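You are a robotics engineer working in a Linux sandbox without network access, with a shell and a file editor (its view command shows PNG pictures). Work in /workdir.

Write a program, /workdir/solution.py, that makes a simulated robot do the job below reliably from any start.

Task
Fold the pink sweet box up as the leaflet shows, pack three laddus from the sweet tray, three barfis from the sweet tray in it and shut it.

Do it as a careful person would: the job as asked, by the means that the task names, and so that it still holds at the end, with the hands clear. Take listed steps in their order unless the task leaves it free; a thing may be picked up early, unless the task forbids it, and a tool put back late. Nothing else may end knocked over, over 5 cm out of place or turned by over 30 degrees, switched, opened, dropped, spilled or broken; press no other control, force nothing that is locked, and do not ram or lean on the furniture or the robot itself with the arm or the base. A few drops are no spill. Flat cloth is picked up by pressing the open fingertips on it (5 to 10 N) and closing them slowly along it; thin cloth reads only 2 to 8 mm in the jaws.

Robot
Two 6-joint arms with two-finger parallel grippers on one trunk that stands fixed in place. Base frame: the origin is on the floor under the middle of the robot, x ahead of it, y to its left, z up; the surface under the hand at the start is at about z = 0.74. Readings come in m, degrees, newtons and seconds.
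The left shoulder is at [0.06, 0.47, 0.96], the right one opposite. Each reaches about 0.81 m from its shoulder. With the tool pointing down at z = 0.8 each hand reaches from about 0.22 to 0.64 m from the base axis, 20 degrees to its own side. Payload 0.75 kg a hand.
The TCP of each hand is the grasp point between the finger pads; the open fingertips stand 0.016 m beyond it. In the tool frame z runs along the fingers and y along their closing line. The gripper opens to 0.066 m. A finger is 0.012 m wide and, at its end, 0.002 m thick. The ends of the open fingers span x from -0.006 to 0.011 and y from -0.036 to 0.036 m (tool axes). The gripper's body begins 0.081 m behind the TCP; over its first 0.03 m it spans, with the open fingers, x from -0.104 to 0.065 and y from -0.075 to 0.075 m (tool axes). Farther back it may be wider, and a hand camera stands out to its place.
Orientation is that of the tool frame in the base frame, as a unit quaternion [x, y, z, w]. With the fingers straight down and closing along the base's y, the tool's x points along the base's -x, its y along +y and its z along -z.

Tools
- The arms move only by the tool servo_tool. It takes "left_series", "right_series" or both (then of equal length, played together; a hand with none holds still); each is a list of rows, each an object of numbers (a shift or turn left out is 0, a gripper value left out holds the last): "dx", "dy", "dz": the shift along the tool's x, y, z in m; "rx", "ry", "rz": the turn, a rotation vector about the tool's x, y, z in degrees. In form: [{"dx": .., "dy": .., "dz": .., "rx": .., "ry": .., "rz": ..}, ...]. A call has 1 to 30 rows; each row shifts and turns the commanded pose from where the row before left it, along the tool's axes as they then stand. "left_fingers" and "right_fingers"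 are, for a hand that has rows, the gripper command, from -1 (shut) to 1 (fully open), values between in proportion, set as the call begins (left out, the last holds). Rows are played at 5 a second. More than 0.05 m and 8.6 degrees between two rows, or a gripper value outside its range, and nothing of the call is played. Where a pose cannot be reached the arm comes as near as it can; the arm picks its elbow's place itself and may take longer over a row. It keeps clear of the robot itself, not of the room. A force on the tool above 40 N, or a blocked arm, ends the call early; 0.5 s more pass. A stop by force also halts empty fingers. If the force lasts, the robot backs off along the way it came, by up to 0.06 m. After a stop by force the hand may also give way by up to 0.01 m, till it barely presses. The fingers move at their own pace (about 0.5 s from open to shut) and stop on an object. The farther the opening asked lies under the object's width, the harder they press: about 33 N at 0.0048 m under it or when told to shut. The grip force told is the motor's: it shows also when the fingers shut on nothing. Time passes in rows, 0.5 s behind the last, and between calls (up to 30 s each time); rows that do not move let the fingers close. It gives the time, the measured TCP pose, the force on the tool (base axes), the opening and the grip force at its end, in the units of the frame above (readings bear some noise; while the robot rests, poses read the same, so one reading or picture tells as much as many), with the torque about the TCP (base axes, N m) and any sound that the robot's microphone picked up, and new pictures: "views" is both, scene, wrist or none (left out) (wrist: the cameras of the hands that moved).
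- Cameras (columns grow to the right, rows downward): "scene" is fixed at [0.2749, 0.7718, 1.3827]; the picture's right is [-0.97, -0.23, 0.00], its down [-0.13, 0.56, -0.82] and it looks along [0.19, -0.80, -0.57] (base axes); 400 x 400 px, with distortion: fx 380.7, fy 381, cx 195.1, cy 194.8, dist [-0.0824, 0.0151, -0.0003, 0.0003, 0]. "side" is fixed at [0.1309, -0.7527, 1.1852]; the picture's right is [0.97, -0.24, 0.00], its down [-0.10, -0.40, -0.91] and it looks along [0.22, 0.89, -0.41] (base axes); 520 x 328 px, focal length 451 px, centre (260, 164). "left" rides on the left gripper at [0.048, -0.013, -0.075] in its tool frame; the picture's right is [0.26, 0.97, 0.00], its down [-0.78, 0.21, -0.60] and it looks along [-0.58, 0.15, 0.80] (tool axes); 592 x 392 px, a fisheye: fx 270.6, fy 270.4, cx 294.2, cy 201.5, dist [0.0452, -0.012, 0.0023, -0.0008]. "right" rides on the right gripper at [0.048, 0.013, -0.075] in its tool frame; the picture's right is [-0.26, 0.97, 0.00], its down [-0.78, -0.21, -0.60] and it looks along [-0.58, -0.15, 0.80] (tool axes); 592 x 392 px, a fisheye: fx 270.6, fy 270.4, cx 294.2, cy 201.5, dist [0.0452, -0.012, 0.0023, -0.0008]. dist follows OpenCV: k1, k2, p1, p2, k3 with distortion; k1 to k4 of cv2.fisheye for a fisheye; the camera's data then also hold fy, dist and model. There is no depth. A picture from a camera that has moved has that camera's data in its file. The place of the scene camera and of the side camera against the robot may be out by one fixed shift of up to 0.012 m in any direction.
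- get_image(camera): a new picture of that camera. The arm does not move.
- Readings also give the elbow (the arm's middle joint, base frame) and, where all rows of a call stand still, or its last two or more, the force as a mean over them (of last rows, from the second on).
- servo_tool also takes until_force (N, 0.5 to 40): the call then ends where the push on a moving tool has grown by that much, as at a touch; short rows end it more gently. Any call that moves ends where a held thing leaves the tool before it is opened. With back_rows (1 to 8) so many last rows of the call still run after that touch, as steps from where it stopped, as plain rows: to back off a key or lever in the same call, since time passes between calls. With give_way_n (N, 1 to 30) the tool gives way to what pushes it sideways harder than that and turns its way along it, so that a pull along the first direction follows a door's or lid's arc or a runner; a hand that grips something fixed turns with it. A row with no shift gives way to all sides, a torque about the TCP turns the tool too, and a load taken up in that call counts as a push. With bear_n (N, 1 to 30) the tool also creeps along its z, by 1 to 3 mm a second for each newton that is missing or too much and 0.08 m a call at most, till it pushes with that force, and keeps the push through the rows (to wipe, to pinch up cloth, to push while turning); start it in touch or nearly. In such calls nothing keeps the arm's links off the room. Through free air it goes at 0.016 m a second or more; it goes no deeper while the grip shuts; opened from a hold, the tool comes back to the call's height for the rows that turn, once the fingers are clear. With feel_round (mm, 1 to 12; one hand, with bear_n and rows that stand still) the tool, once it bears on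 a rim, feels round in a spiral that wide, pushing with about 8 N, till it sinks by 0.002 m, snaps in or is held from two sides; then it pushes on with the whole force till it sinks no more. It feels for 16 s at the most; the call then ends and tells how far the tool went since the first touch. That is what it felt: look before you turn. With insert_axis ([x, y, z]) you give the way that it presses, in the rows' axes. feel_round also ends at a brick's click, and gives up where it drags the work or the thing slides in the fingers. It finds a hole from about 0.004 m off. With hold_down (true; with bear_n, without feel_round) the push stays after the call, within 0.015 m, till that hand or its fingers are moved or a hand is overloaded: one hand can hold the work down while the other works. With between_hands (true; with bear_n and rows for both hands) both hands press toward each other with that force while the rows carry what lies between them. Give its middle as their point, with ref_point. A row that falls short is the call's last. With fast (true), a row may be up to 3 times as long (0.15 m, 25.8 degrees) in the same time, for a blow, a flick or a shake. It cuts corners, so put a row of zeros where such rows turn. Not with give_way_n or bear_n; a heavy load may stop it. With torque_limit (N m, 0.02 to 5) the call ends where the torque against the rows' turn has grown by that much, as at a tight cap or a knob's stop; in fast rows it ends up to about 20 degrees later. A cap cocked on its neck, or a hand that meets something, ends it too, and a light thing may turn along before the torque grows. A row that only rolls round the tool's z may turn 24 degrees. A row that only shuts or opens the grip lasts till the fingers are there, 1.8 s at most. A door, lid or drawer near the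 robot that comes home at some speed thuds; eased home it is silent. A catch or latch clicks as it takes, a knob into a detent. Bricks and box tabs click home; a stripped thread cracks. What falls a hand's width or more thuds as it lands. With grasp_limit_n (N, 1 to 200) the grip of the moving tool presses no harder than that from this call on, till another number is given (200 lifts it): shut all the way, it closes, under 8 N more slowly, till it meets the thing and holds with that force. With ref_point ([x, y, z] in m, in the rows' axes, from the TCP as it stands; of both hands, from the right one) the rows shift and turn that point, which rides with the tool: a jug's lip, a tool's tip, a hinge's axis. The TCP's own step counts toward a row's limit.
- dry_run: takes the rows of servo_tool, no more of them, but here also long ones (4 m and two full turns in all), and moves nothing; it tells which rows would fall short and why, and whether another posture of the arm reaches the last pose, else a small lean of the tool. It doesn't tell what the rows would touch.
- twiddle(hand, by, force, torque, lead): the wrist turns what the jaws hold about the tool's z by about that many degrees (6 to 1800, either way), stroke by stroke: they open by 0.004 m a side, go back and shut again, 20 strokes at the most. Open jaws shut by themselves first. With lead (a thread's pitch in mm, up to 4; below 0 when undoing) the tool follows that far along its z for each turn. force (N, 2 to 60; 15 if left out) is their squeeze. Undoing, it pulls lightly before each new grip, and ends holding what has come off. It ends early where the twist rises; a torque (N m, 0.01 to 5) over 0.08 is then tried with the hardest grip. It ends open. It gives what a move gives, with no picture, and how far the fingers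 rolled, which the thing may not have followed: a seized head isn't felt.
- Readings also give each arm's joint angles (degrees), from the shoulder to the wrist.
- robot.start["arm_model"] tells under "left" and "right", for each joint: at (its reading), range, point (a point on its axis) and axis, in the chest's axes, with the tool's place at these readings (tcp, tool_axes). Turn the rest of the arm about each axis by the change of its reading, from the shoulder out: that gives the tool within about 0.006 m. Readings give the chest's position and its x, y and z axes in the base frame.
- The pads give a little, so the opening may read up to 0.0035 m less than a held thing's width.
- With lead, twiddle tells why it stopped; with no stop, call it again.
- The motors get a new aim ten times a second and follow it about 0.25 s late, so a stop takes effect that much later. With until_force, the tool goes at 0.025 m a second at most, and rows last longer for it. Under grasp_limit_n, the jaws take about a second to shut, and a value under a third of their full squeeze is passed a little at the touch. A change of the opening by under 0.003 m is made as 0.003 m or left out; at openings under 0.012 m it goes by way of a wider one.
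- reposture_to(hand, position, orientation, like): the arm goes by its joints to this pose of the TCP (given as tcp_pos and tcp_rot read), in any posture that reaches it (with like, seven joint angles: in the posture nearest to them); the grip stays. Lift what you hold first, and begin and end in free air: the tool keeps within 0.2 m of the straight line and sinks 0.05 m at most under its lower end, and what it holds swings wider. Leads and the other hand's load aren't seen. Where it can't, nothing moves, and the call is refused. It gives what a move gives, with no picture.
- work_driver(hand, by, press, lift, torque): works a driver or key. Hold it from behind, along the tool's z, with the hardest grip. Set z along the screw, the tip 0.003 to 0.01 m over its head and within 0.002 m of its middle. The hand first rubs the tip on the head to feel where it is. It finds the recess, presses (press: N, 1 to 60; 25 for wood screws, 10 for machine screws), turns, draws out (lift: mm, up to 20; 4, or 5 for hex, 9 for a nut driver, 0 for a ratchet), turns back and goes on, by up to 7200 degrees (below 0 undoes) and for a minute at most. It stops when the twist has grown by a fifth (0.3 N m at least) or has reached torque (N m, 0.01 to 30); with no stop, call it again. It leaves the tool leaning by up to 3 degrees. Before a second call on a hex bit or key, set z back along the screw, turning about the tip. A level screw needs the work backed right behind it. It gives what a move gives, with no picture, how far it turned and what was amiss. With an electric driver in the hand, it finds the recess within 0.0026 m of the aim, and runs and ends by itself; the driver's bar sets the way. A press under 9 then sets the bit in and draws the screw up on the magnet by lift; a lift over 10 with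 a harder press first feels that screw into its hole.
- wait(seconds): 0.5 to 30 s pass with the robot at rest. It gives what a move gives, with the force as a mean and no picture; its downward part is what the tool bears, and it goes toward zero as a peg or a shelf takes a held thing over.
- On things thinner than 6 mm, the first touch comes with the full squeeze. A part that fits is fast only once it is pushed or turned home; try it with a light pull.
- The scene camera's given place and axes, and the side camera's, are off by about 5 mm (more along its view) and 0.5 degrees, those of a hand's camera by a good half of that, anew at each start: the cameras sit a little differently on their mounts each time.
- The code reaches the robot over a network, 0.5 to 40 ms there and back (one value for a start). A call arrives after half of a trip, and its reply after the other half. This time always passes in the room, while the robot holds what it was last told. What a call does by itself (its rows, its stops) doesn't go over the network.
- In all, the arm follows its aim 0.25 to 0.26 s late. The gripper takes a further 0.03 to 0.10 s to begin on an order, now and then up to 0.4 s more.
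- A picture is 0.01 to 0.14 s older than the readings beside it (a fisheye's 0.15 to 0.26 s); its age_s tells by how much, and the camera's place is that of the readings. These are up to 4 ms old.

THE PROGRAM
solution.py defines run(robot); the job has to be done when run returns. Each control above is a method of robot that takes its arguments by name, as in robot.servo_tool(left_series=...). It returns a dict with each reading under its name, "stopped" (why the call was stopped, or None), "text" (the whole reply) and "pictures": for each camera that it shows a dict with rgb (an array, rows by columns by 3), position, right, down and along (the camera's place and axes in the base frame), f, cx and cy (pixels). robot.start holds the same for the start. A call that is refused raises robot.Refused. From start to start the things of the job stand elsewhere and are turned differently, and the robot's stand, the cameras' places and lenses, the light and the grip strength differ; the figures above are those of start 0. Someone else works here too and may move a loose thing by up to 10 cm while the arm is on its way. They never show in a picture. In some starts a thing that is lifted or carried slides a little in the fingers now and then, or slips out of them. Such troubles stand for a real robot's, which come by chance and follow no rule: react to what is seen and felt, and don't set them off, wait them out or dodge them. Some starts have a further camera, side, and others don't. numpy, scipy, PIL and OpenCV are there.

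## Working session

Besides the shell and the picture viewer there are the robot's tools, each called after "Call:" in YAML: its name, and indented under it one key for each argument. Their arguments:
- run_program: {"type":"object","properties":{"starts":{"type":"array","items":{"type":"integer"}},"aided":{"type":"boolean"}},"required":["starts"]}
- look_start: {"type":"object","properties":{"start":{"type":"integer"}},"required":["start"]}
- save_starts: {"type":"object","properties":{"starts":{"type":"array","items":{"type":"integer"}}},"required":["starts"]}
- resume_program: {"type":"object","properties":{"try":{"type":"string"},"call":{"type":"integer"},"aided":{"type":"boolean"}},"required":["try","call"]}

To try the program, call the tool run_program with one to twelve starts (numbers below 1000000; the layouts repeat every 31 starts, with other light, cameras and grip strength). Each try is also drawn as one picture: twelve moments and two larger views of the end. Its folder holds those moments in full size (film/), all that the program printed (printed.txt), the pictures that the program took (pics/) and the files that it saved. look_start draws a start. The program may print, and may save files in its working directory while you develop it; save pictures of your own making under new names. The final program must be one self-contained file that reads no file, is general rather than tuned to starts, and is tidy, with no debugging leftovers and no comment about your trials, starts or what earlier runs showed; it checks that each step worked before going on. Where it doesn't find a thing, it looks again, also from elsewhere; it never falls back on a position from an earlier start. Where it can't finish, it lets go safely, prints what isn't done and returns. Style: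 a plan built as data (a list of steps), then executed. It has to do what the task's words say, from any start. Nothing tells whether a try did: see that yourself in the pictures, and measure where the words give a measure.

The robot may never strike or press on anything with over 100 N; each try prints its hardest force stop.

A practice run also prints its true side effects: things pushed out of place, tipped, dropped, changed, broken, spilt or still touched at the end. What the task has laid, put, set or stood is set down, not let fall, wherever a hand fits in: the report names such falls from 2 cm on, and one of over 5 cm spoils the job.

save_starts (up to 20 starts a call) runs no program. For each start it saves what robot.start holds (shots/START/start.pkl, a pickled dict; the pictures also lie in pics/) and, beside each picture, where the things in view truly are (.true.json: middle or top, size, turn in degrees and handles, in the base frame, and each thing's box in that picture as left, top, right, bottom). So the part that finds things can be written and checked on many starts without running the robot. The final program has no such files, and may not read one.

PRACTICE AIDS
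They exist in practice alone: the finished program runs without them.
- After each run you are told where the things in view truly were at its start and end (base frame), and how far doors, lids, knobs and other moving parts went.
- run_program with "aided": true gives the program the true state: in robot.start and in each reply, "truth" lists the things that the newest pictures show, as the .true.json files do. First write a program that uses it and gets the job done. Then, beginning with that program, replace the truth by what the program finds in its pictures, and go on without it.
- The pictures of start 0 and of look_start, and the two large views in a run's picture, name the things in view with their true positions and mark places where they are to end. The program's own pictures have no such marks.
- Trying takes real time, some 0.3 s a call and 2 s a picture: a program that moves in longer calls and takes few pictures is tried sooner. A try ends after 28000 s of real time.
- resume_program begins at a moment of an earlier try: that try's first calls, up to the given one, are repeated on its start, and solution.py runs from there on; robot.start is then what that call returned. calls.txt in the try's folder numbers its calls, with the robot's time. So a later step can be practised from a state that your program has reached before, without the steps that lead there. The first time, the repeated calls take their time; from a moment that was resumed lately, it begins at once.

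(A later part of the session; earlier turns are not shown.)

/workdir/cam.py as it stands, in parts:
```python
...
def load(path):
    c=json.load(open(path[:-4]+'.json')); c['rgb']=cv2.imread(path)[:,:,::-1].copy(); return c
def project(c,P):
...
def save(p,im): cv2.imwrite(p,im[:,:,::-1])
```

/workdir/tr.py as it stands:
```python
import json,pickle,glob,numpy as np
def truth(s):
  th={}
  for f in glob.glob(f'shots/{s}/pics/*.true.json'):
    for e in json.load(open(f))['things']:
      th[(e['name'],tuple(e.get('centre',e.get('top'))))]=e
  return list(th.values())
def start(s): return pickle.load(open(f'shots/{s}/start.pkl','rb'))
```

```bash
cd /workdir; cut -c1-150 runs/004_start0/log.txt; ls runs/004_start0/pics | grep png | tr '\n' ' '; cat > mont.py <<'E'
import sys,cv2,numpy as np
def mont(files,cols,out,w=592,rot=True):
    ims=[]
    for f in files:
        im=cv2.imread(f)
        if rot and ('_left' in f or '_right' in f): im=cv2.rotate(im,cv2.ROTATE_180)
        h=int(w*392/592)
        s=min(w/im.shape[1],h/im.shape[0]); im=cv2.resize(im,None,fx=s,fy=s,interpolation=cv2.INTER_AREA if s<1 else cv2.INTER_CUBIC)
        c=np.zeros((h,w,3),np.uint8); c[:im.shape[0],:im.shape[1]]=im[:h,:w]
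        cv2.putText(c,f.split('/')[-1][:-4],(3,14),0,0.5,(0,255,255),1); ims.append(c)
    while len(ims)%cols: ims.append(np.zeros_like(ims[0]))
    cv2.imwrite(out,np.vstack([np.hstack(ims[i:i+cols]) for i in range(0,len(ims),cols)]))
if __name__=='__main__': mont(sys.argv[3:],int(sys.argv[1]),'v/m.png',int(sys.argv[2]))
E
python3 mont.py 3 520 $(ls runs/004_start0/pics/*.png | grep -v 000_)
```

```text
l cmd [0.35 0.1  0.95] err [ 1.1 -0.9  6.6] [-0.7 -0.5  0.3] t 1.5  [0.6, -0.2, 0.9] 0.0659 
r cmd [ 0.35 -0.06  0.93] err [-2.2 -0.1 -0.6] [-0.3 -0.1  0.1] t 5.2  [-2.0, -1.6, 0.0] 0.0659 
r cmd [ 0.35 -0.    0.95] err [ 0.2 -2.4 -2. ] [-0.9 -0.   0. ] t 6.3  [-1.4, -2.1, 1.0] 0.0659 
l cmd [0.35 0.1  0.95] err [ 0.1 -0.7  3.9] [-0.7 -0.1  0.3] t 9.4  [-0.6, 0.0, 0.5] 0.0659 
l cmd [0.35 0.1  0.95] err [ 0.5 -0.2  3.6] [-0.5 -0.3  0.2] t 11.2  [-0.2, 0.1, 0.5] 0.0 
l cmd [0.35 0.1  0.95] err [-1.1  0.3  2.2] [-0.2  0.2 -0.1] t 14.4  [-0.4, 0.1, -0.1] 0.0 
l cmd [0.35 0.1  0.95] err [ 0.1 -0.1  1.8] [-0.3 -0.2 -0.2] t 17.6  [0.7, -1.0, -0.1] 0.0 
r cmd [ 0.35 -0.25  1.  ] err [-2.5  0.1 -0.7] [ 0.5 -0.1  0.3] t 21.2  [-2.3, -1.0, -1.1] 0.0659 
l cmd [0.38 0.1  0.88] err [-1.4 -1.6  5. ] [-0.4 -0.1  0.2] t 23.5  [-0.3, 0.4, 1.5] 0.0 
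l cmd [0.31 0.05 0.84] err [ 0.  -2.4  6.6] [-0.5 -0.3 -0.1] t 24.8  [0.1, -0.2, 0.8] 0.0 
l cmd [0.49 0.18 0.86] err [-2.3  1.2  0.1] [-0.1  0.1  0.4] t 26.9  [-3.4, 2.6, -1.5] 0.0 
l cmd [0.4  0.12 0.86] err [ 0.7 -0.9 -7.2] [0.3 0.2 0.1] t 28.3  [3.3, -2.5, -0.4] 0.0 
l cmd [0.35 0.1  0.85] err [-2.4 -1.4 -7.3] [ 0.4  1.2 -0.1] t 29.4  [2.4, -2.8, -1.9] 0.0 
l cmd [0.352 0.1   0.85 ] err [-3.1  0.4 -7.6] [0.6 0.9 0. ] t 30.1  [0.4, -0.9, -1.2] 0.0 
l cmd [0.354 0.1   0.85 ] err [-3.6  1.4 -7.6] [0.6 0.9 0. ] t 30.9  [0.7, -0.7, -0.2] 0.0 
l cmd [0.356 0.1   0.85 ] err [-3.8  0.7 -5.6] [0.4 0.7 0. ] t 31.6  [-1.0, 1.0, -1.3] 0.0 
l cmd [0.358 0.1   0.85 ] err [-3.   0.7 -3.8] [0.2 0.6 0. ] t 32.3  [-0.7, 0.6, -0.8] 0.0 
l cmd [0.36 0.1  0.85] err [-3.4  1.2 -3. ] [0.1 0.5 0. ] t 33.0  [-1.4, 1.8, -0.2] 0.0 
l cmd [0.362 0.1   0.85 ] err [-2.9  0.2 -0.5] [-0.1  0.3  0. ] t 33.8  [-1.4, 2.4, 1.3] 0.0 
l cmd [0.36 0.1  0.85] err [-0.8  0.1 -0.5] [-0.1  0.3  0. ] t 34.5  [-0.7, 0.4, 0.3] 0.0 
l cmd [0.358 0.1   0.85 ] err [ 0.4 -0.4 -0.5] [-0.1  0.3  0. ] t 35.2  [1.0, -1.1, 0.2] 0.0 
l cmd [0.356 0.1   0.85 ] err [ 0.3  0.4 -2.5] [-0.   0.5 -0.1] t 35.9  [1.1, -2.4, -1.2] 0.0 
l cmd [0.354 0.1   0.85 ] err [-0.1  0.5 -4.4] [0.2 0.5 0. ] t 36.7  [2.5, -2.5, -0.4] 0.0 
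l cmd [0.352 0.1   0.85 ] err [-0.6  0.2 -5.3] [0.3 0.7 0. ] t 37.4  [1.5, -2.8, -0.1] 0.0 
l cmd [0.35 0.1  0.85] err [-0.1  1.5 -7.5] [0.6 0.9 0.2] t 38.1  [2.3, -2.5, -0.9] 0.0 
l cmd [0.35  0.102 0.85 ] err [-1.1  0.2 -7.5] [0.6 0.9 0.2] t 38.8  [2.8, -2.6, -1.0] 0.0 
l cmd [0.35  0.104 0.85 ] err [-1.9 -0.5 -7.4] [0.5 0.7 0.2] t 39.6  [2.7, -2.8, -1.1] 0.0 
l cmd [0.35  0.106 0.85 ] err [-2.4 -0.2 -7.9] [0.6 0.9 0.2] t 40.3  [2.8, -3.5, -1.5] 0.0 
l cmd [0.35  0.108 0.85 ] err [-1.9 -0.2 -7.5] [0.6 0.9 0.2] t 41.0  [2.3, -3.3, -1.1] 0.0 
l cmd [0.35 0.11 0.85] err [-1.8 -0.5 -7.4] [0.6 0.9 0.2] t 41.8  [2.5, -4.1, -0.7] 0.0 
l cmd [0.35  0.112 0.85 ] err [-1.9 -0.4 -7.1] [0.6 0.8 0. ] t 42.5  [3.0, -2.7, -0.6] 0.0 
l cmd [0.35 0.11 0.85] err [-1.9  1.8 -7.3] [0.6 0.9 0. ] t 43.2  [1.4, -1.8, 0.0] 0.0 
l cmd [0.35  0.108 0.85 ] err [-2.1  3.9 -7. ] [0.6 0.9 0. ] t 43.9  [0.5, 0.8, -0.9] 0.0 
l cmd [0.35  0.106 0.85 ] err [-2.   3.8 -5.3] [0.3 0.7 0. ] t 44.6  [-0.1, 1.5, -0.7] 0.0 
l cmd [0.35  0.104 0.85 ] err [-1.8  2.9 -2.6] [0.2 0.4 0. ] t 45.4  [-0.7, 0.7, -1.2] 0.0 
l cmd [0.35  0.102 0.85 ] err [-1.3  2.7 -0.7] [-0.1  0.3  0. ] t 46.1  [-1.6, 1.9, -0.9] 0.0 
l cmd [0.35 0.1  0.85] err [-0.7  1.5  2.2] [-0.4  0.1 -0.1] t 46.8  [-1.3, 3.5, 1.4] 0.0 
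l cmd [0.35  0.1   0.852] err [-0.8  1.6  0.3] [-0.3  0.2 -0.1] t 47.6  [-0.2, 1.5, -0.8] 0.0 
l cmd [0.35  0.1   0.854] err [-1.8  1.8 -1.3] [-0.1  0.3  0. ] t 48.3  [-1.2, 1.8, 0.0] 0.0 
l cmd [0.35  0.1   0.856] err [-1.9  2.  -2.9] [0.1 0.4 0. ] t 49.0  [-0.7, 0.4, 0.1] 0.0 
l cmd [0.35  0.1   0.858] err [-2.3  2.3 -4.3] [0.2 0.5 0. ] t 49.7  [-2.0, 1.7, -1.2] 0.0 
l cmd [0.35 0.1  0.86] err [-2.7  2.7 -6.1] [0.4 0.7 0. ] t 50.5  [-1.6, 1.7, -0.2] 0.0 
l cmd [0.35  0.1   0.862] err [-2.5  2.3 -6.6] [0.4 0.7 0. ] t 51.2  [-0.6, -0.6, -0.7] 0.0 
l cmd [0.35 0.1  0.86] err [-2.4  2.2 -4.4] [0.4 0.7 0. ] t 51.9  [0.2, 0.1, 0.1] 0.0 
l cmd [0.35  0.1   0.858] err [-1.9  1.8 -2.4] [0.2 0.5 0. ] t 52.6  [-0.9, 0.2, 0.4] 0.0 
l cmd [0.35  0.1   0.856] err [-1.   0.5 -0.4] [-0.1  0.3  0. ] t 53.4  [0.5, -0.9, -0.2] 0.0 
l cmd [0.35  0.1   0.854] err [-0.8  0.3  1.5] [-0.2  0.3  0. ] t 54.1  [-0.5, 0.2, 0.4] 0.0 
l cmd [0.35  0.1   0.852] err [-0.4 -0.6  3.3] [-0.4  0.1  0. ] t 54.8  [-0.8, 0.9, 1.5] 0.0 
l cmd [0.35 0.1  0.85] err [ 0.7 -1.4  5.3] [-0.7 -0.2 -0.1] t 55.5  [-0.3, -0.3, 3.2] 0.0 
000_left.png 000_right.png 000_scene.png 000_side.png 005_right.png 006_left.png 006_scene.png 007_right.png 008_left.png 009_right.png 012_right.png 014_right.png 017_left.png 018_left.png 019_left.png 021_left.png 
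```

View /workdir/v/m.png

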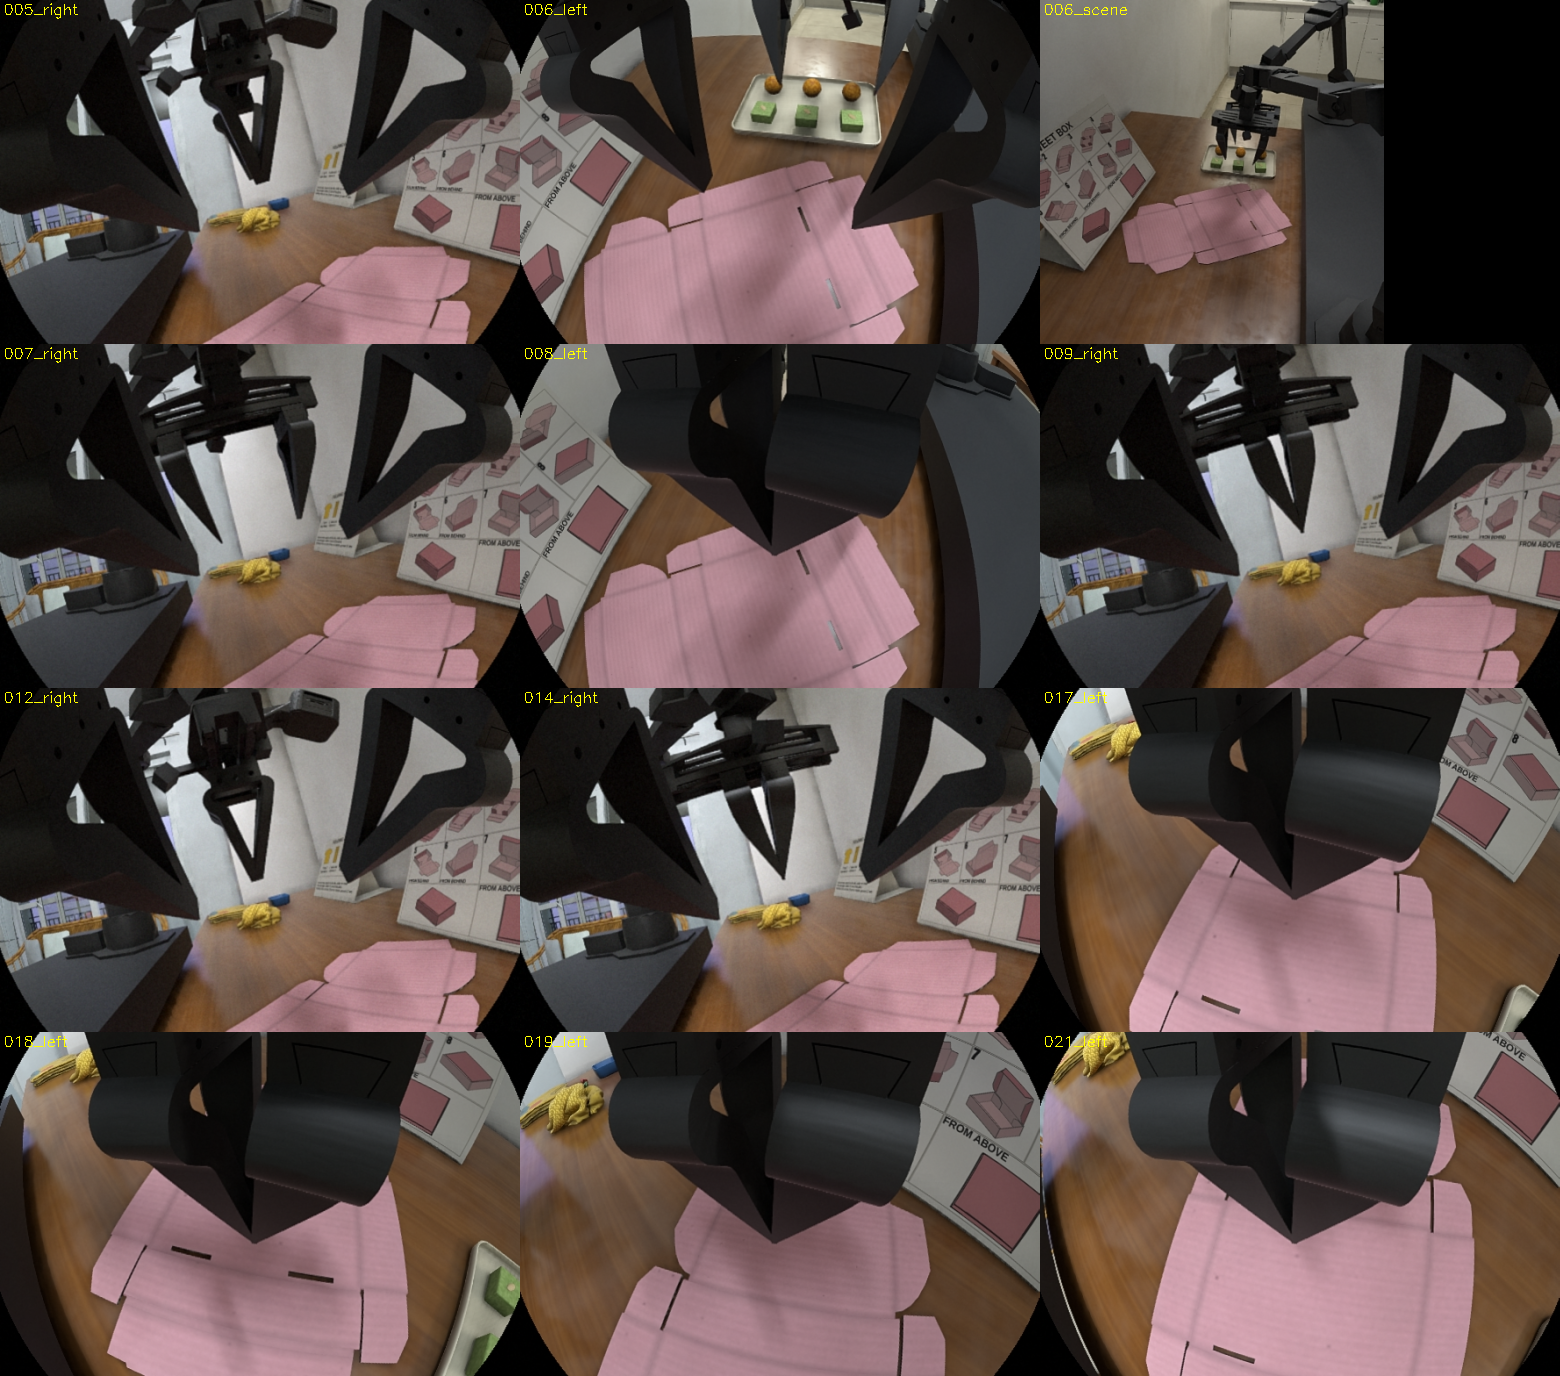

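```bash
cd /workdir; cat > o1.py <<'E'
from cam import *
from tr import *
def boxortho(c,cen,yaw,res=0.0005,z=0.743):
    X,Y=np.meshgrid(np.arange(-0.16,0.16,res),np.arange(0.32,-0.19,-res))
    y=np.radians(yaw)
    P=np.stack([cen[0]+np.cos(y)*X-np.sin(y)*Y,cen[1]+np.sin(y)*X+np.cos(y)*Y,np.full_like(X,z)],-1)
    m=project(c,P).astype(np.float32)
    return cv2.remap(c['rgb'],m[...,0],m[...,1],cv2.INTER_CUBIC)
if __name__=='__main__':
  ims=[]
  for s,n in((0,'left'),(5,'scene'),(18,'scene')):
    b=[e for e in truth(s) if e['name']=='pink sweet box'][0]
    ims.append(boxortho(load(f'shots/{s}/pics/000_{n}.png'),b['centre'],b['yaw']))
  save('v/a.png',np.hstack(ims))
E
python3 o1.py
```

```text
(no output)
```

View /workdir/v/a.png

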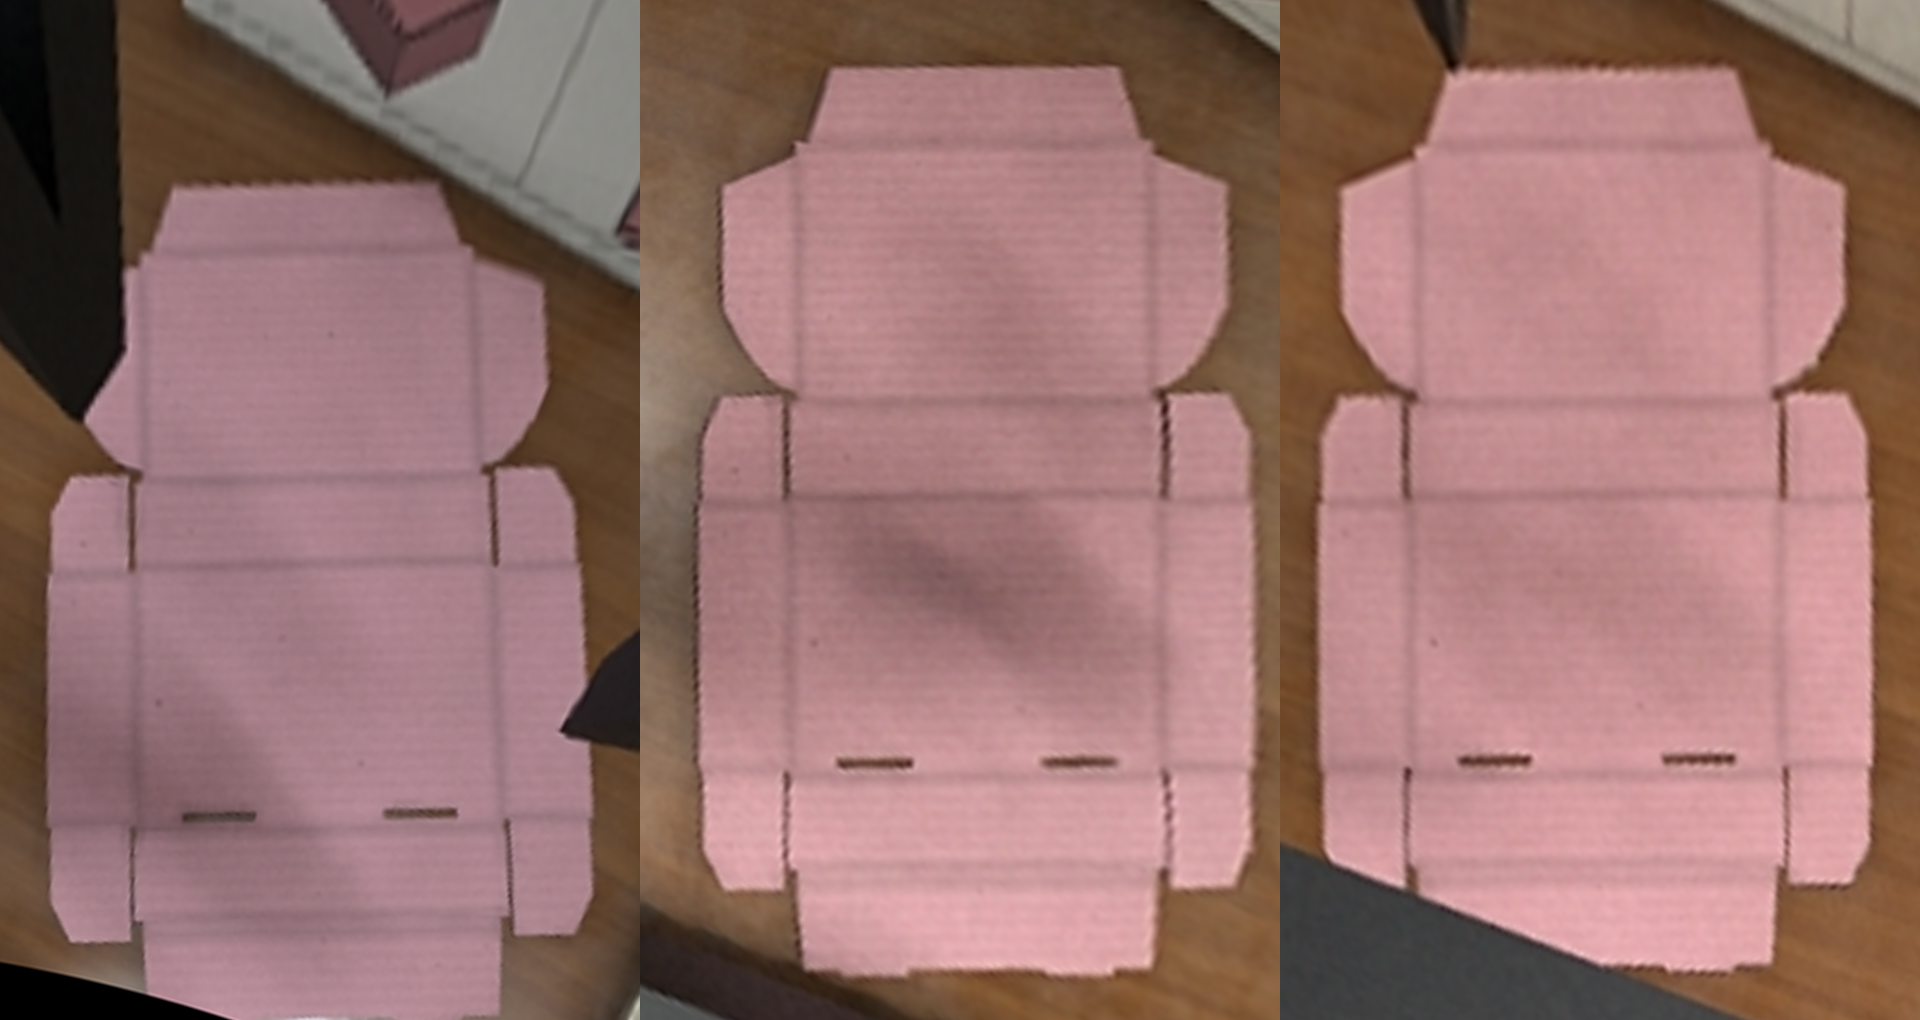

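```bash
cd /workdir; cat > vis.py <<'E'
import cv2, numpy as np
from scipy.spatial.transform import Rotation as Rot
TABLE=0.74; CARD=0.0028
def rotv(v): return cv2.Rodrigues(np.asarray(v,float))[0]
def frame(R=None,p=(0,0,0)):
    T=np.eye(4); T[:3,3]=p
    if R is not None: T[:3,:3]=R
    return T
def inv(T): return frame(T[:3,:3].T,-T[:3,:3].T@T[:3,3])
def put(T,P): return np.asarray(P,float)@T[:3,:3].T+T[:3,3]
def box_frame(x,y,yaw): return frame(rotv([0,0,yaw]),(x,y,TABLE+CARD/2))
def _panels():
    P={}
    def add(name,parent,pivot,axis,poly):
        poly=np.array(poly,float)/1000
        if cv2.contourArea(poly.astype(np.float32)*1000,True)<0: poly=poly[::-1]
        P[name]=dict(parent=parent,pivot=np.r_[pivot,0]/1000,axis=np.r_[axis,0.],poly=np.c_[poly,np.zeros(len(poly))])
    rect=lambda w,a,b:[(-w,a),(w,a),(w,b),(-w,b)]
    add('base',None,(0,0),(1,0),rect(91.5,-69,69))
    add('front','base',(0,-69),(-1,0),rect(91.5,-114,-69))
    add('top','front',(0,-114),(-1,0),rect(88,-120.8,-114))
    add('inner','top',(0,-120.8),(-1,0),rect(88,-165,-120.8))
    add('back','base',(0,69),(1,0),rect(91.5,69,114))
    add('lid','back',(0,114),(1,0),rect(86.8,114,242))
    add('tuck','lid',(0,242),(1,0),[(-82,242),(82,242),(72,281),(-72,281)])
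    for n,s in(('L',-1),('R',1)):
        m=lambda pts:[(s*a,b) for a,b in pts]
        add('side'+n,'base',(s*91.5,0),(0,-s),m([(91.5,-65.7),(136.5,-65.7),(136.5,65.7),(91.5,65.7)]))
        add('fear'+n,'side'+n,(0,-65.7),(-1,0),m([(94.5,-65.7),(94.5,-126),(126,-126),(135,-109),(135,-65.7)]))
        add('bear'+n,'side'+n,(0,65.7),(1,0),m([(94.5,65.7),(94.5,117),(126,117),(135,99),(135,65.7)]))
        add('wing'+n,'lid',(s*86.8,0),(0,-s),m([(86.8,119),(104,127),(117,143),(125,162),(125,222),(86.8,238)]))
    return P
PANELS=_panels()
def panel_frames(angles,panels=PANELS):
    F={}
    for n,p in panels.items():
        R=rotv(p['axis']*np.radians(angles.get(n,0.)))
        F[n]=np.eye(4) if p['parent'] is None else F[p['parent']]@frame(R,p['pivot']-R@p['pivot'])
    return F
def cam_frame(c):
    R=np.array([c['right'],c['down'],c['along']],float).T
    U,_,V=np.linalg.svd(R)
    return frame(U@V,c['position'])
def pixels(c,P):
    x,y,z=P[...,0],P[...,1],P[...,2]
    f=c['f']; fy=c.get('fy',f); k=c.get('dist')
    if c.get('model')=='fisheye':
        r=np.hypot(x,y)+1e-12; t=np.arctan2(r,z); t2=t*t
        g=t*(1+t2*(k[0]+t2*(k[1]+t2*(k[2]+t2*k[3]))))/r
        u,v=x*g,y*g
    else:
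        z=np.maximum(z,1e-3); u,v=x/z,y/z
        if k is not None:
            r2=np.minimum(u*u+v*v,2); g=1+r2*(k[0]+r2*(k[1]+r2*k[4]))
            u,v=u*g+2*k[2]*u*v+k[3]*(r2+2*u*u), v*g+k[2]*(r2+2*v*v)+2*k[3]*u*v
    return np.stack([f*u+c['cx'],fy*v+c['cy']],-1)
def sample(im,uv):
    uv=uv.astype(np.float32)
    return cv2.remap(im,uv[...,0],uv[...,1],cv2.INTER_LINEAR,borderMode=cv2.BORDER_CONSTANT)
def chroma(rgb):
    l=np.log(rgb.astype(np.float32)+6)
    return np.stack([l[...,0]-l[...,1],l[...,2]-l[...,1]],-1)
def hits(F,eye,P,margin=0.):
    """distance fraction at which each ray eye->P first meets each panel (inf if it misses)"""
    out=np.full((len(PANELS),len(P)),np.inf)
    for i,(n,p) in enumerate(PANELS.items()):
        Ti=inv(F[n]); e=put(Ti,eye); d=put(Ti,P)-e
        s=-e[2]/np.where(np.abs(d[:,2])<1e-9,1e-9,d[:,2])
        q=e[:2]+s[:,None]*d[:,:2]
        a=p['poly'][:,:2]; t=np.roll(a,-1,0)-a; nrm=np.c_[t[:,1],-t[:,0]]/np.linalg.norm(t,axis=1)[:,None]
        ok=((q@nrm.T-(a*nrm).sum(1))<margin).all(1)&(s>0)
        out[i,ok]=s[ok]
    return out
def _edges(step=0.005):
    rows=[]
    for i,(n,p) in enumerate(PANELS.items()):
        for k,(a,b) in enumerate(zip(p['poly'],np.roll(p['poly'],-1,0))):
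            L=np.linalg.norm(b-a); t=(b-a)/L; m=int((L-0.004)/step)
            for s in (np.arange(m)+0.5)/max(m,1):
                rows.append(np.r_[a+t*(0.002+s*(L-0.004)),t,t[1],-t[0],0,i,k])
    return np.array(rows)
EDGES=_edges()
def edge_points(F,eye):
    """visible outline points of the box in its own frame: rows index, point, tangent, outward direction"""
    Fs=np.array(list(F.values()))[EDGES[:,9].astype(int)]
    R=Fs[:,:3,:3]; mul=lambda v:np.einsum('nij,nj->ni',R,v)
    P=mul(EDGES[:,:3])+Fs[:,:3,3]; t=mul(EDGES[:,3:6]); o=mul(EDGES[:,6:9]); z=R[:,:,2]
    v=P-eye; d=np.linalg.norm(v,axis=1); v/=d[:,None]
    w=np.cross(v,t); w/=np.linalg.norm(w,axis=1)[:,None]+1e-9
    w*=np.sign((w*o).sum(1))[:,None]
    side=np.sign((w*z).sum(1))
    return P+z*side[:,None]*CARD/2,t,w,d,side
E
cat > cal1.py <<'E'
from vis import *
import cam,sys
from tr import *
def find_edges(c,T,F,reach,pink,both=False):
    """T: box -> camera. silhouette matches"""
    eye=inv(T)[:3,3]
    P,t,w,d,side=edge_points(F,eye)
    own=EDGES[:,9].astype(int); n=np.arange(len(P))
    H=hits(F,eye,P+w*0.002); H[own,n]=np.inf
    H2=hits(F,eye,P+w*0.005); H2[own,n]=np.inf
    keep=np.isinf(H.min(0))&np.isinf(H2.min(0))
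    uv=pixels(c,put(T,P)); tt=pixels(c,put(T,P+t*0.001))-uv; ww=pixels(c,put(T,P+w*0.001))-uv
    nn=np.c_[tt[:,1],-tt[:,0]]; nn/=np.linalg.norm(nn,axis=1)[:,None]+1e-9; nn*=np.sign((nn*ww).sum(1))[:,None]
    h,wd=c['rgb'].shape[:2]
    keep&=(uv[:,0]>3)&(uv[:,0]<wd-4)&(uv[:,1]>3)&(uv[:,1]<h-4)
    idx=np.nonzero(keep)[0]; uv=uv[idx]; nn=nn[idx]
    s=np.arange(-reach-3,reach+3.01,0.5)
    prof=sample(c['f32'],uv[:,None]+nn[:,None]*s[None,:,None])
    a,b=prof[:,:-12],prof[:,12:]
    pk=lambda x:np.exp(-((chroma(x)-pink)**2).sum(-1)/(2*0.10**2))*np.clip((x.sum(-1)-100)/60,0,1)
    dark=np.clip((b.sum(-1)-110)/40,0,1)
    g=np.linalg.norm(prof[:,7:-5]-prof[:,5:-7],axis=-1)
    sc=pk(a)*(1-pk(b))*dark*g*np.exp(-0.5*(s[6:-6]/(reach*0.8))**2)
    k=sc.argmax(1); m=np.arange(len(k))
    ok=(sc[m,k]>4)
    # subpixel: area of the inside colour
    A,B=a[m,k],b[m,k]; win=prof[m[:,None],k[:,None]+np.arange(13)]
    fr=((win-B[:,None])*(A-B)[:,None]).sum(-1)/(((A-B)**2).sum(-1)[:,None]+1e-6)
    off=s[k]+0.5*(np.clip(fr,0,1).sum(1)-0.5)
    return idx[ok],P[idx][ok],(uv+nn*off[:,None])[ok],nn[ok]
def fit_cam(c,T,angles={},reaches=(25,20,12,8,5,4,4)):
    c['f32']=c['rgb'].astype(np.float32); F=panel_frames(angles)
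    g=np.array([(x,y,0) for x in np.linspace(-.08,.08,9) for y in np.linspace(-.1,.2,15)])
    col=sample(c['f32'],pixels(c,put(T,g))[None])[0]; ch=chroma(col)
    ok=(col.sum(1)>200)&(ch[:,0]>0.12)&(ch[:,1]>-0.12)
    pink=np.median(ch[ok],0)
    for reach in reaches:
        idx,P,uv,nn=find_edges(c,T,F,reach,pink)
        for it in range(4):
            Q=put(T,P); r=((pixels(c,Q)-uv)*nn).sum(1)
            J=np.stack([((pixels(c,Q+1e-5*dq)-uv)*nn).sum(1)-r for dq in [np.cross(e,Q) for e in np.eye(3)]+list(np.eye(3))],1)/1e-5
            wt=1/(1+(r/max(reach/5,0.7))**2)
            A=J.T@(J*wt[:,None])+np.diag([1/0.05**2]*3+[1/0.02**2]*3)
            dx=-np.linalg.solve(A,J.T@(wt*r))
            T=frame(rotv(dx[:3]),dx[3:])@T
    return T,idx,r,uv,A
def draw(c,T,angles={},uv=None,k=2):
    im=cv2.resize(c['rgb'],None,fx=k,fy=k,interpolation=cv2.INTER_CUBIC); F=panel_frames(angles)
    for n,p in PANELS.items():
        a=p['poly']; pts=np.concatenate([np.linspace(u,v,10) for u,v in zip(a,np.roll(a,-1,0))])
        q=(pixels(c,put(T@F[n],pts))+0.5)*k-0.5
        cv2.polylines(im,[np.int32(q*16)],True,(0,255,255),1,cv2.LINE_AA,4)
    if uv is not None:
        for u in uv: cv2.circle(im,tuple(np.int32(((u+0.5)*k-0.5)*16)),20,(0,255,0),-1,cv2.LINE_AA,4)
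    return im
def true_box(th):
    b=[e for e in th if e['name']=='pink sweet box'][0]
    return box_frame(b['centre'][0],b['centre'][1],np.radians(b['yaw']))
if __name__=='__main__':
  np.set_printoptions(suppress=True,precision=1,linewidth=200)
  import collections; acc=collections.defaultdict(list)
  for s in range(31):
    B=true_box(truth(s)); out=[]
    for n in('left','scene'):
        c=cam.load(f'shots/{s}/pics/000_{n}.png'); C=cam_frame(c)
        T,idx,r,uv,A=fit_cam(c,inv(C)@B)
        Ct=B@inv(T); 
        out+=[n,len(r),'%.2f'%np.median(np.abs(r)),(Ct[:3,3]-C[:3,3])*1e3,Rot.from_matrix(Ct[:3,:3]@C[:3,:3].T).as_rotvec(degrees=True)]
        if s==0 and n=='left': cam.save('v/a.png',draw(c,T,uv=uv))
        if n=='left':
          d=np.linalg.norm(put(T,EDGES[idx,:3]),axis=1)
          for i,rr,dd in zip(idx,r,d):
            if abs(rr)<3: acc[tuple(EDGES[i,9:11].astype(int))].append(-rr*dd/c['f']*1e3)
    print(s,*out)
  names=list(PANELS)
  for k in sorted(acc): 
    a=PANELS[names[k[0]]]['poly']; print(names[k[0]],a[k[1],:2]*1e3,a[(k[1]+1)%len(a),:2]*1e3,len(acc[k]),'%.2f'%np.median(acc[k]))
E
time python3 cal1.py
```

```text
0 left 223 0.21 [-6.3 -5.9 -6. ] [ 2.8 -3.8 -0.9] scene 253 0.19 [-8.2  5.4  0.3] [-0.3 -0.3  0.4]
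1 left 237 0.21 [-4.9  2.2  3.9] [-4.8  2.4  2.8] scene 252 0.18 [ -3.    9.4 -11.1] [-0.3 -0.6 -0.6]
2 left 212 0.23 [-1.8 -5.2  4.4] [-2.2  0.2  2.6] scene 252 0.20 [ 1.5 12.  -0.2] [ 0.2 -0.2  0. ]
3 left 140 0.16 [-4.2  0.3 -0.6] [ 1.3 -1.9  1.9] scene 253 0.19 [ -0.5  13.9 -12.6] [-0.9 -0.4 -0.3]
4 left 206 0.23 [ -6.3 -15.9  -4. ] [ 1.9 -5.2 -0.3] scene 254 0.26 [-4.8 13.3  3.7] [ 0.3  0.2 -0. ]
5 left 164 0.17 [-5.7  3.7  1.4] [ 0.7 -0.8 -2.2] scene 255 0.18 [-12.2   5.3  -9.6] [-0.3 -0.5  0. ]
6 left 255 0.24 [-10.7  -2.   -0. ] [ 4.1 -3.8 -5.1] scene 250 0.23 [-15.9  14.4 -12.1] [-0.8  0.2  0.7]
7 left 177 0.22 [3.3 2.7 2. ] [1.5 1.4 1.6] scene 242 0.19 [-18.2  13.5  -5.7] [-0.2 -0.2 -0.3]
8 left 169 0.19 [-8.4  6.7  7.4] [-2.5  1.7 -0. ] scene 234 0.20 [-19.1   0.3  -5.3] [-0.1 -0.3  0.4]
9 left 253 0.23 [-3.7 -0.9 -7.1] [ 0.3 -0.5 -2.8] scene 251 0.18 [-8.2  6.9 -6.9] [-0.4 -0.2  0.6]
10 left 232 0.24 [-8.8 -5.1  5.7] [-1.8  0.2 -0.2] scene 253 0.18 [11.6 -9.7 -9.3] [0.4 0.2 0.8]
11 left 217 0.23 [ 4.2 -0.9  2.6] [ 0.9 -0.5 -3.7] scene 195 0.23 [ 7.4 -2.4 -6.7] [ 0.1 -0.1  0.4]
12 left 195 0.25 [11.1  1.7 -1.6] [3.1 1.3 0.8] scene 253 0.33 [-4.2  1.6 -6.9] [-0.4  0.2  0.6]
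13 left 187 0.19 [-1.1 -4.8 -1. ] [ 2.1 -0.5  0.7] scene 252 0.21 [-18.    3.4  -1.6] [ 0.2 -0.2  0.5]
14 left 162 0.21 [-11.8  -4.5  -4. ] [ 0.1 -3.9 -5.6] scene 221 0.35 [10.2  9.9 -1.2] [0.4 0.5 0.3]
15 left 176 0.17 [-4.2  0.9 -3.8] [-3.6 -0.1 -0.4] scene 251 0.19 [-10.1  12.  -15.8] [-0.9 -0.2  0.4]
16 left 152 0.25 [-1.6 -5.1 -1.8] [-2.4  1.3  0.1] scene 181 0.24 [16.5 13.7 -4.2] [0.  0.3 0.5]
17 left 180 0.18 [-3.5  2.8  2.3] [-2.3  0.7  3.3] scene 252 0.22 [-12.2   1.2  14.5] [ 0.3 -0.4  0.2]
18 left 173 0.19 [-9.4 -4.4 -1.7] [-0.9 -3.6  2.2] scene 238 0.16 [-10.8   1.7  -9.7] [ 0.1 -0.4 -0.5]
19 left 172 0.27 [-0.4  1.3 -2. ] [-0.2 -0.  -1.1] scene 226 0.23 [  3.5 -24.7  -9.1] [ 0.6 -0.1  0.5]
20 left 166 0.17 [-2.9  9.5  1. ] [ 0.9  0.1 -2.1] scene 244 0.20 [-9.1 -4.8  2.4] [ 0.5 -0.5 -0.3]
21 left 161 0.17 [0.4 6.8 0.7] [ 0.3  2.8 -0.5] scene 253 0.22 [-14.7  12.6   1.1] [ 0.2 -0.1  0.4]
22 left 246 0.19 [-2.5  4.1 -7.3] [ 2.9 -1.2 -1.6] scene 252 0.22 [-3.9 13.9 -6.8] [-1.2 -0.1  0.2]
23 left 190 0.18 [-4.1  3.7  1.4] [ 0.2 -0.2  0. ] scene 220 0.22 [-42.2  -3.5  34. ] [ 2.1 -1.6  0.9]
24 left 197 0.19 [-7.6 -3.7 -1.7] [ 0.8 -1.5 -3. ] scene 228 0.19 [-8.3  0.2 -4.6] [-0.  -0.7  0.1]
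25 left 210 0.20 [-7.5 -3.   2. ] [ 1.  -3.5  0.8] scene 220 0.17 [-4.8 12.4 -6. ] [ 0.   0.2 -0.2]
26 left 157 0.15 [ 6.8 -0.6  0.1] [-0.8  2.6  1.2] scene 202 0.23 [ -7.4 -12.6   7.7] [-0.2 -0.1 -0.5]
27 left 184 0.20 [-2.2  1.2 -9.2] [ 2.3 -2.9 -4.2] scene 229 0.18 [-10.7  -1.3 -11.9] [-0.3 -0.5 -0.7]
28 left 170 0.17 [-5.1  2.6  6.6] [-0.1  0.6 -1.6] scene 201 0.18 [ -5.5 -12.1  -5.9] [ 0.1 -0.6  0.1]
29 left 173 0.17 [-4.1  0.3 -3.9] [ 0.9 -2.6 -1.1] scene 238 0.18 [-0.9  1.9 -5. ] [-0.5 -0.1  0.3]
30 left 213 0.22 [-0.1 -0.6  0.7] [0.9 2.2 0.5] scene 237 0.17 [-9.6 -6.9 -8.8] [ 0.1 -0.4 -0.3]
front [ -91.5 -114. ] [  91.5 -114. ] 3 2.57
inner [ -88. -165.] [  88. -165.] 424 0.31
inner [  88. -165.] [  88.  -120.8] 123 -0.68
inner [ -88.  -120.8] [ -88. -165.] 101 -0.56
back [ 91.5 114. ] [-91.5 114. ] 1 0.67
lid [ 86.8 114. ] [ 86.8 242. ] 51 1.34
lid [ 86.8 242. ] [-86.8 242. ] 51 2.05
lid [-86.8 242. ] [-86.8 114. ] 45 1.21
tuck [ 82. 242.] [ 72. 281.] 185 0.28
tuck [ 72. 281.] [-72. 281.] 688 -0.16
tuck [-72. 281.] [-82. 242.] 172 0.36
sideL [-136.5   65.7] [-136.5  -65.7] 695 0.21
fearL [-135.   -65.7] [-135. -109.] 172 -0.53
fearL [-135. -109.] [-126. -126.] 54 -1.52
fearL [-126. -126.] [ -94.5 -126. ] 79 -0.29
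fearL [ -94.5 -126. ] [-94.5 -65.7] 26 -1.52
bearL [-94.5 117. ] [-126.  117.] 132 0.20
bearL [-126.  117.] [-135.   99.] 74 -0.53
bearL [-135.   99.] [-135.    65.7] 124 0.16
wingL [-86.8 238. ] [-125.  222.] 138 -0.37
wingL [-125.  222.] [-125.  162.] 227 0.03
wingL [-125.  162.] [-117.  143.] 67 -0.49
wingL [-117.  143.] [-104.  127.] 78 -0.74
wingL [-104.  127.] [-86.8 119. ] 53 -0.46
sideR [136.5 -65.7] [136.5  65.7] 711 0.22
fearR [ 94.5 -65.7] [  94.5 -126. ] 30 -1.61
fearR [  94.5 -126. ] [ 126. -126.] 91 -0.17
fearR [ 126. -126.] [ 135. -109.] 60 -1.65
fearR [ 135. -109.] [135.  -65.7] 154 -0.50
bearR [135.   65.7] [135.  99.] 148 0.19
bearR [135.  99.] [126. 117.] 86 -0.53
bearR [126. 117.] [ 94.5 117. ] 146 0.24
wingR [ 86.8 119. ] [104. 127.] 56 -0.58
wingR [104. 127.] [117. 143.] 87 -0.81
wingR [117. 143.] [125. 162.] 87 -0.50
wingR [125. 162.] [125. 222.] 312 0.03
wingR [125. 222.] [ 86.8 238. ] 189 -0.35
real	0m3.159s
user	0m3.166s
sys	0m0.128s
```

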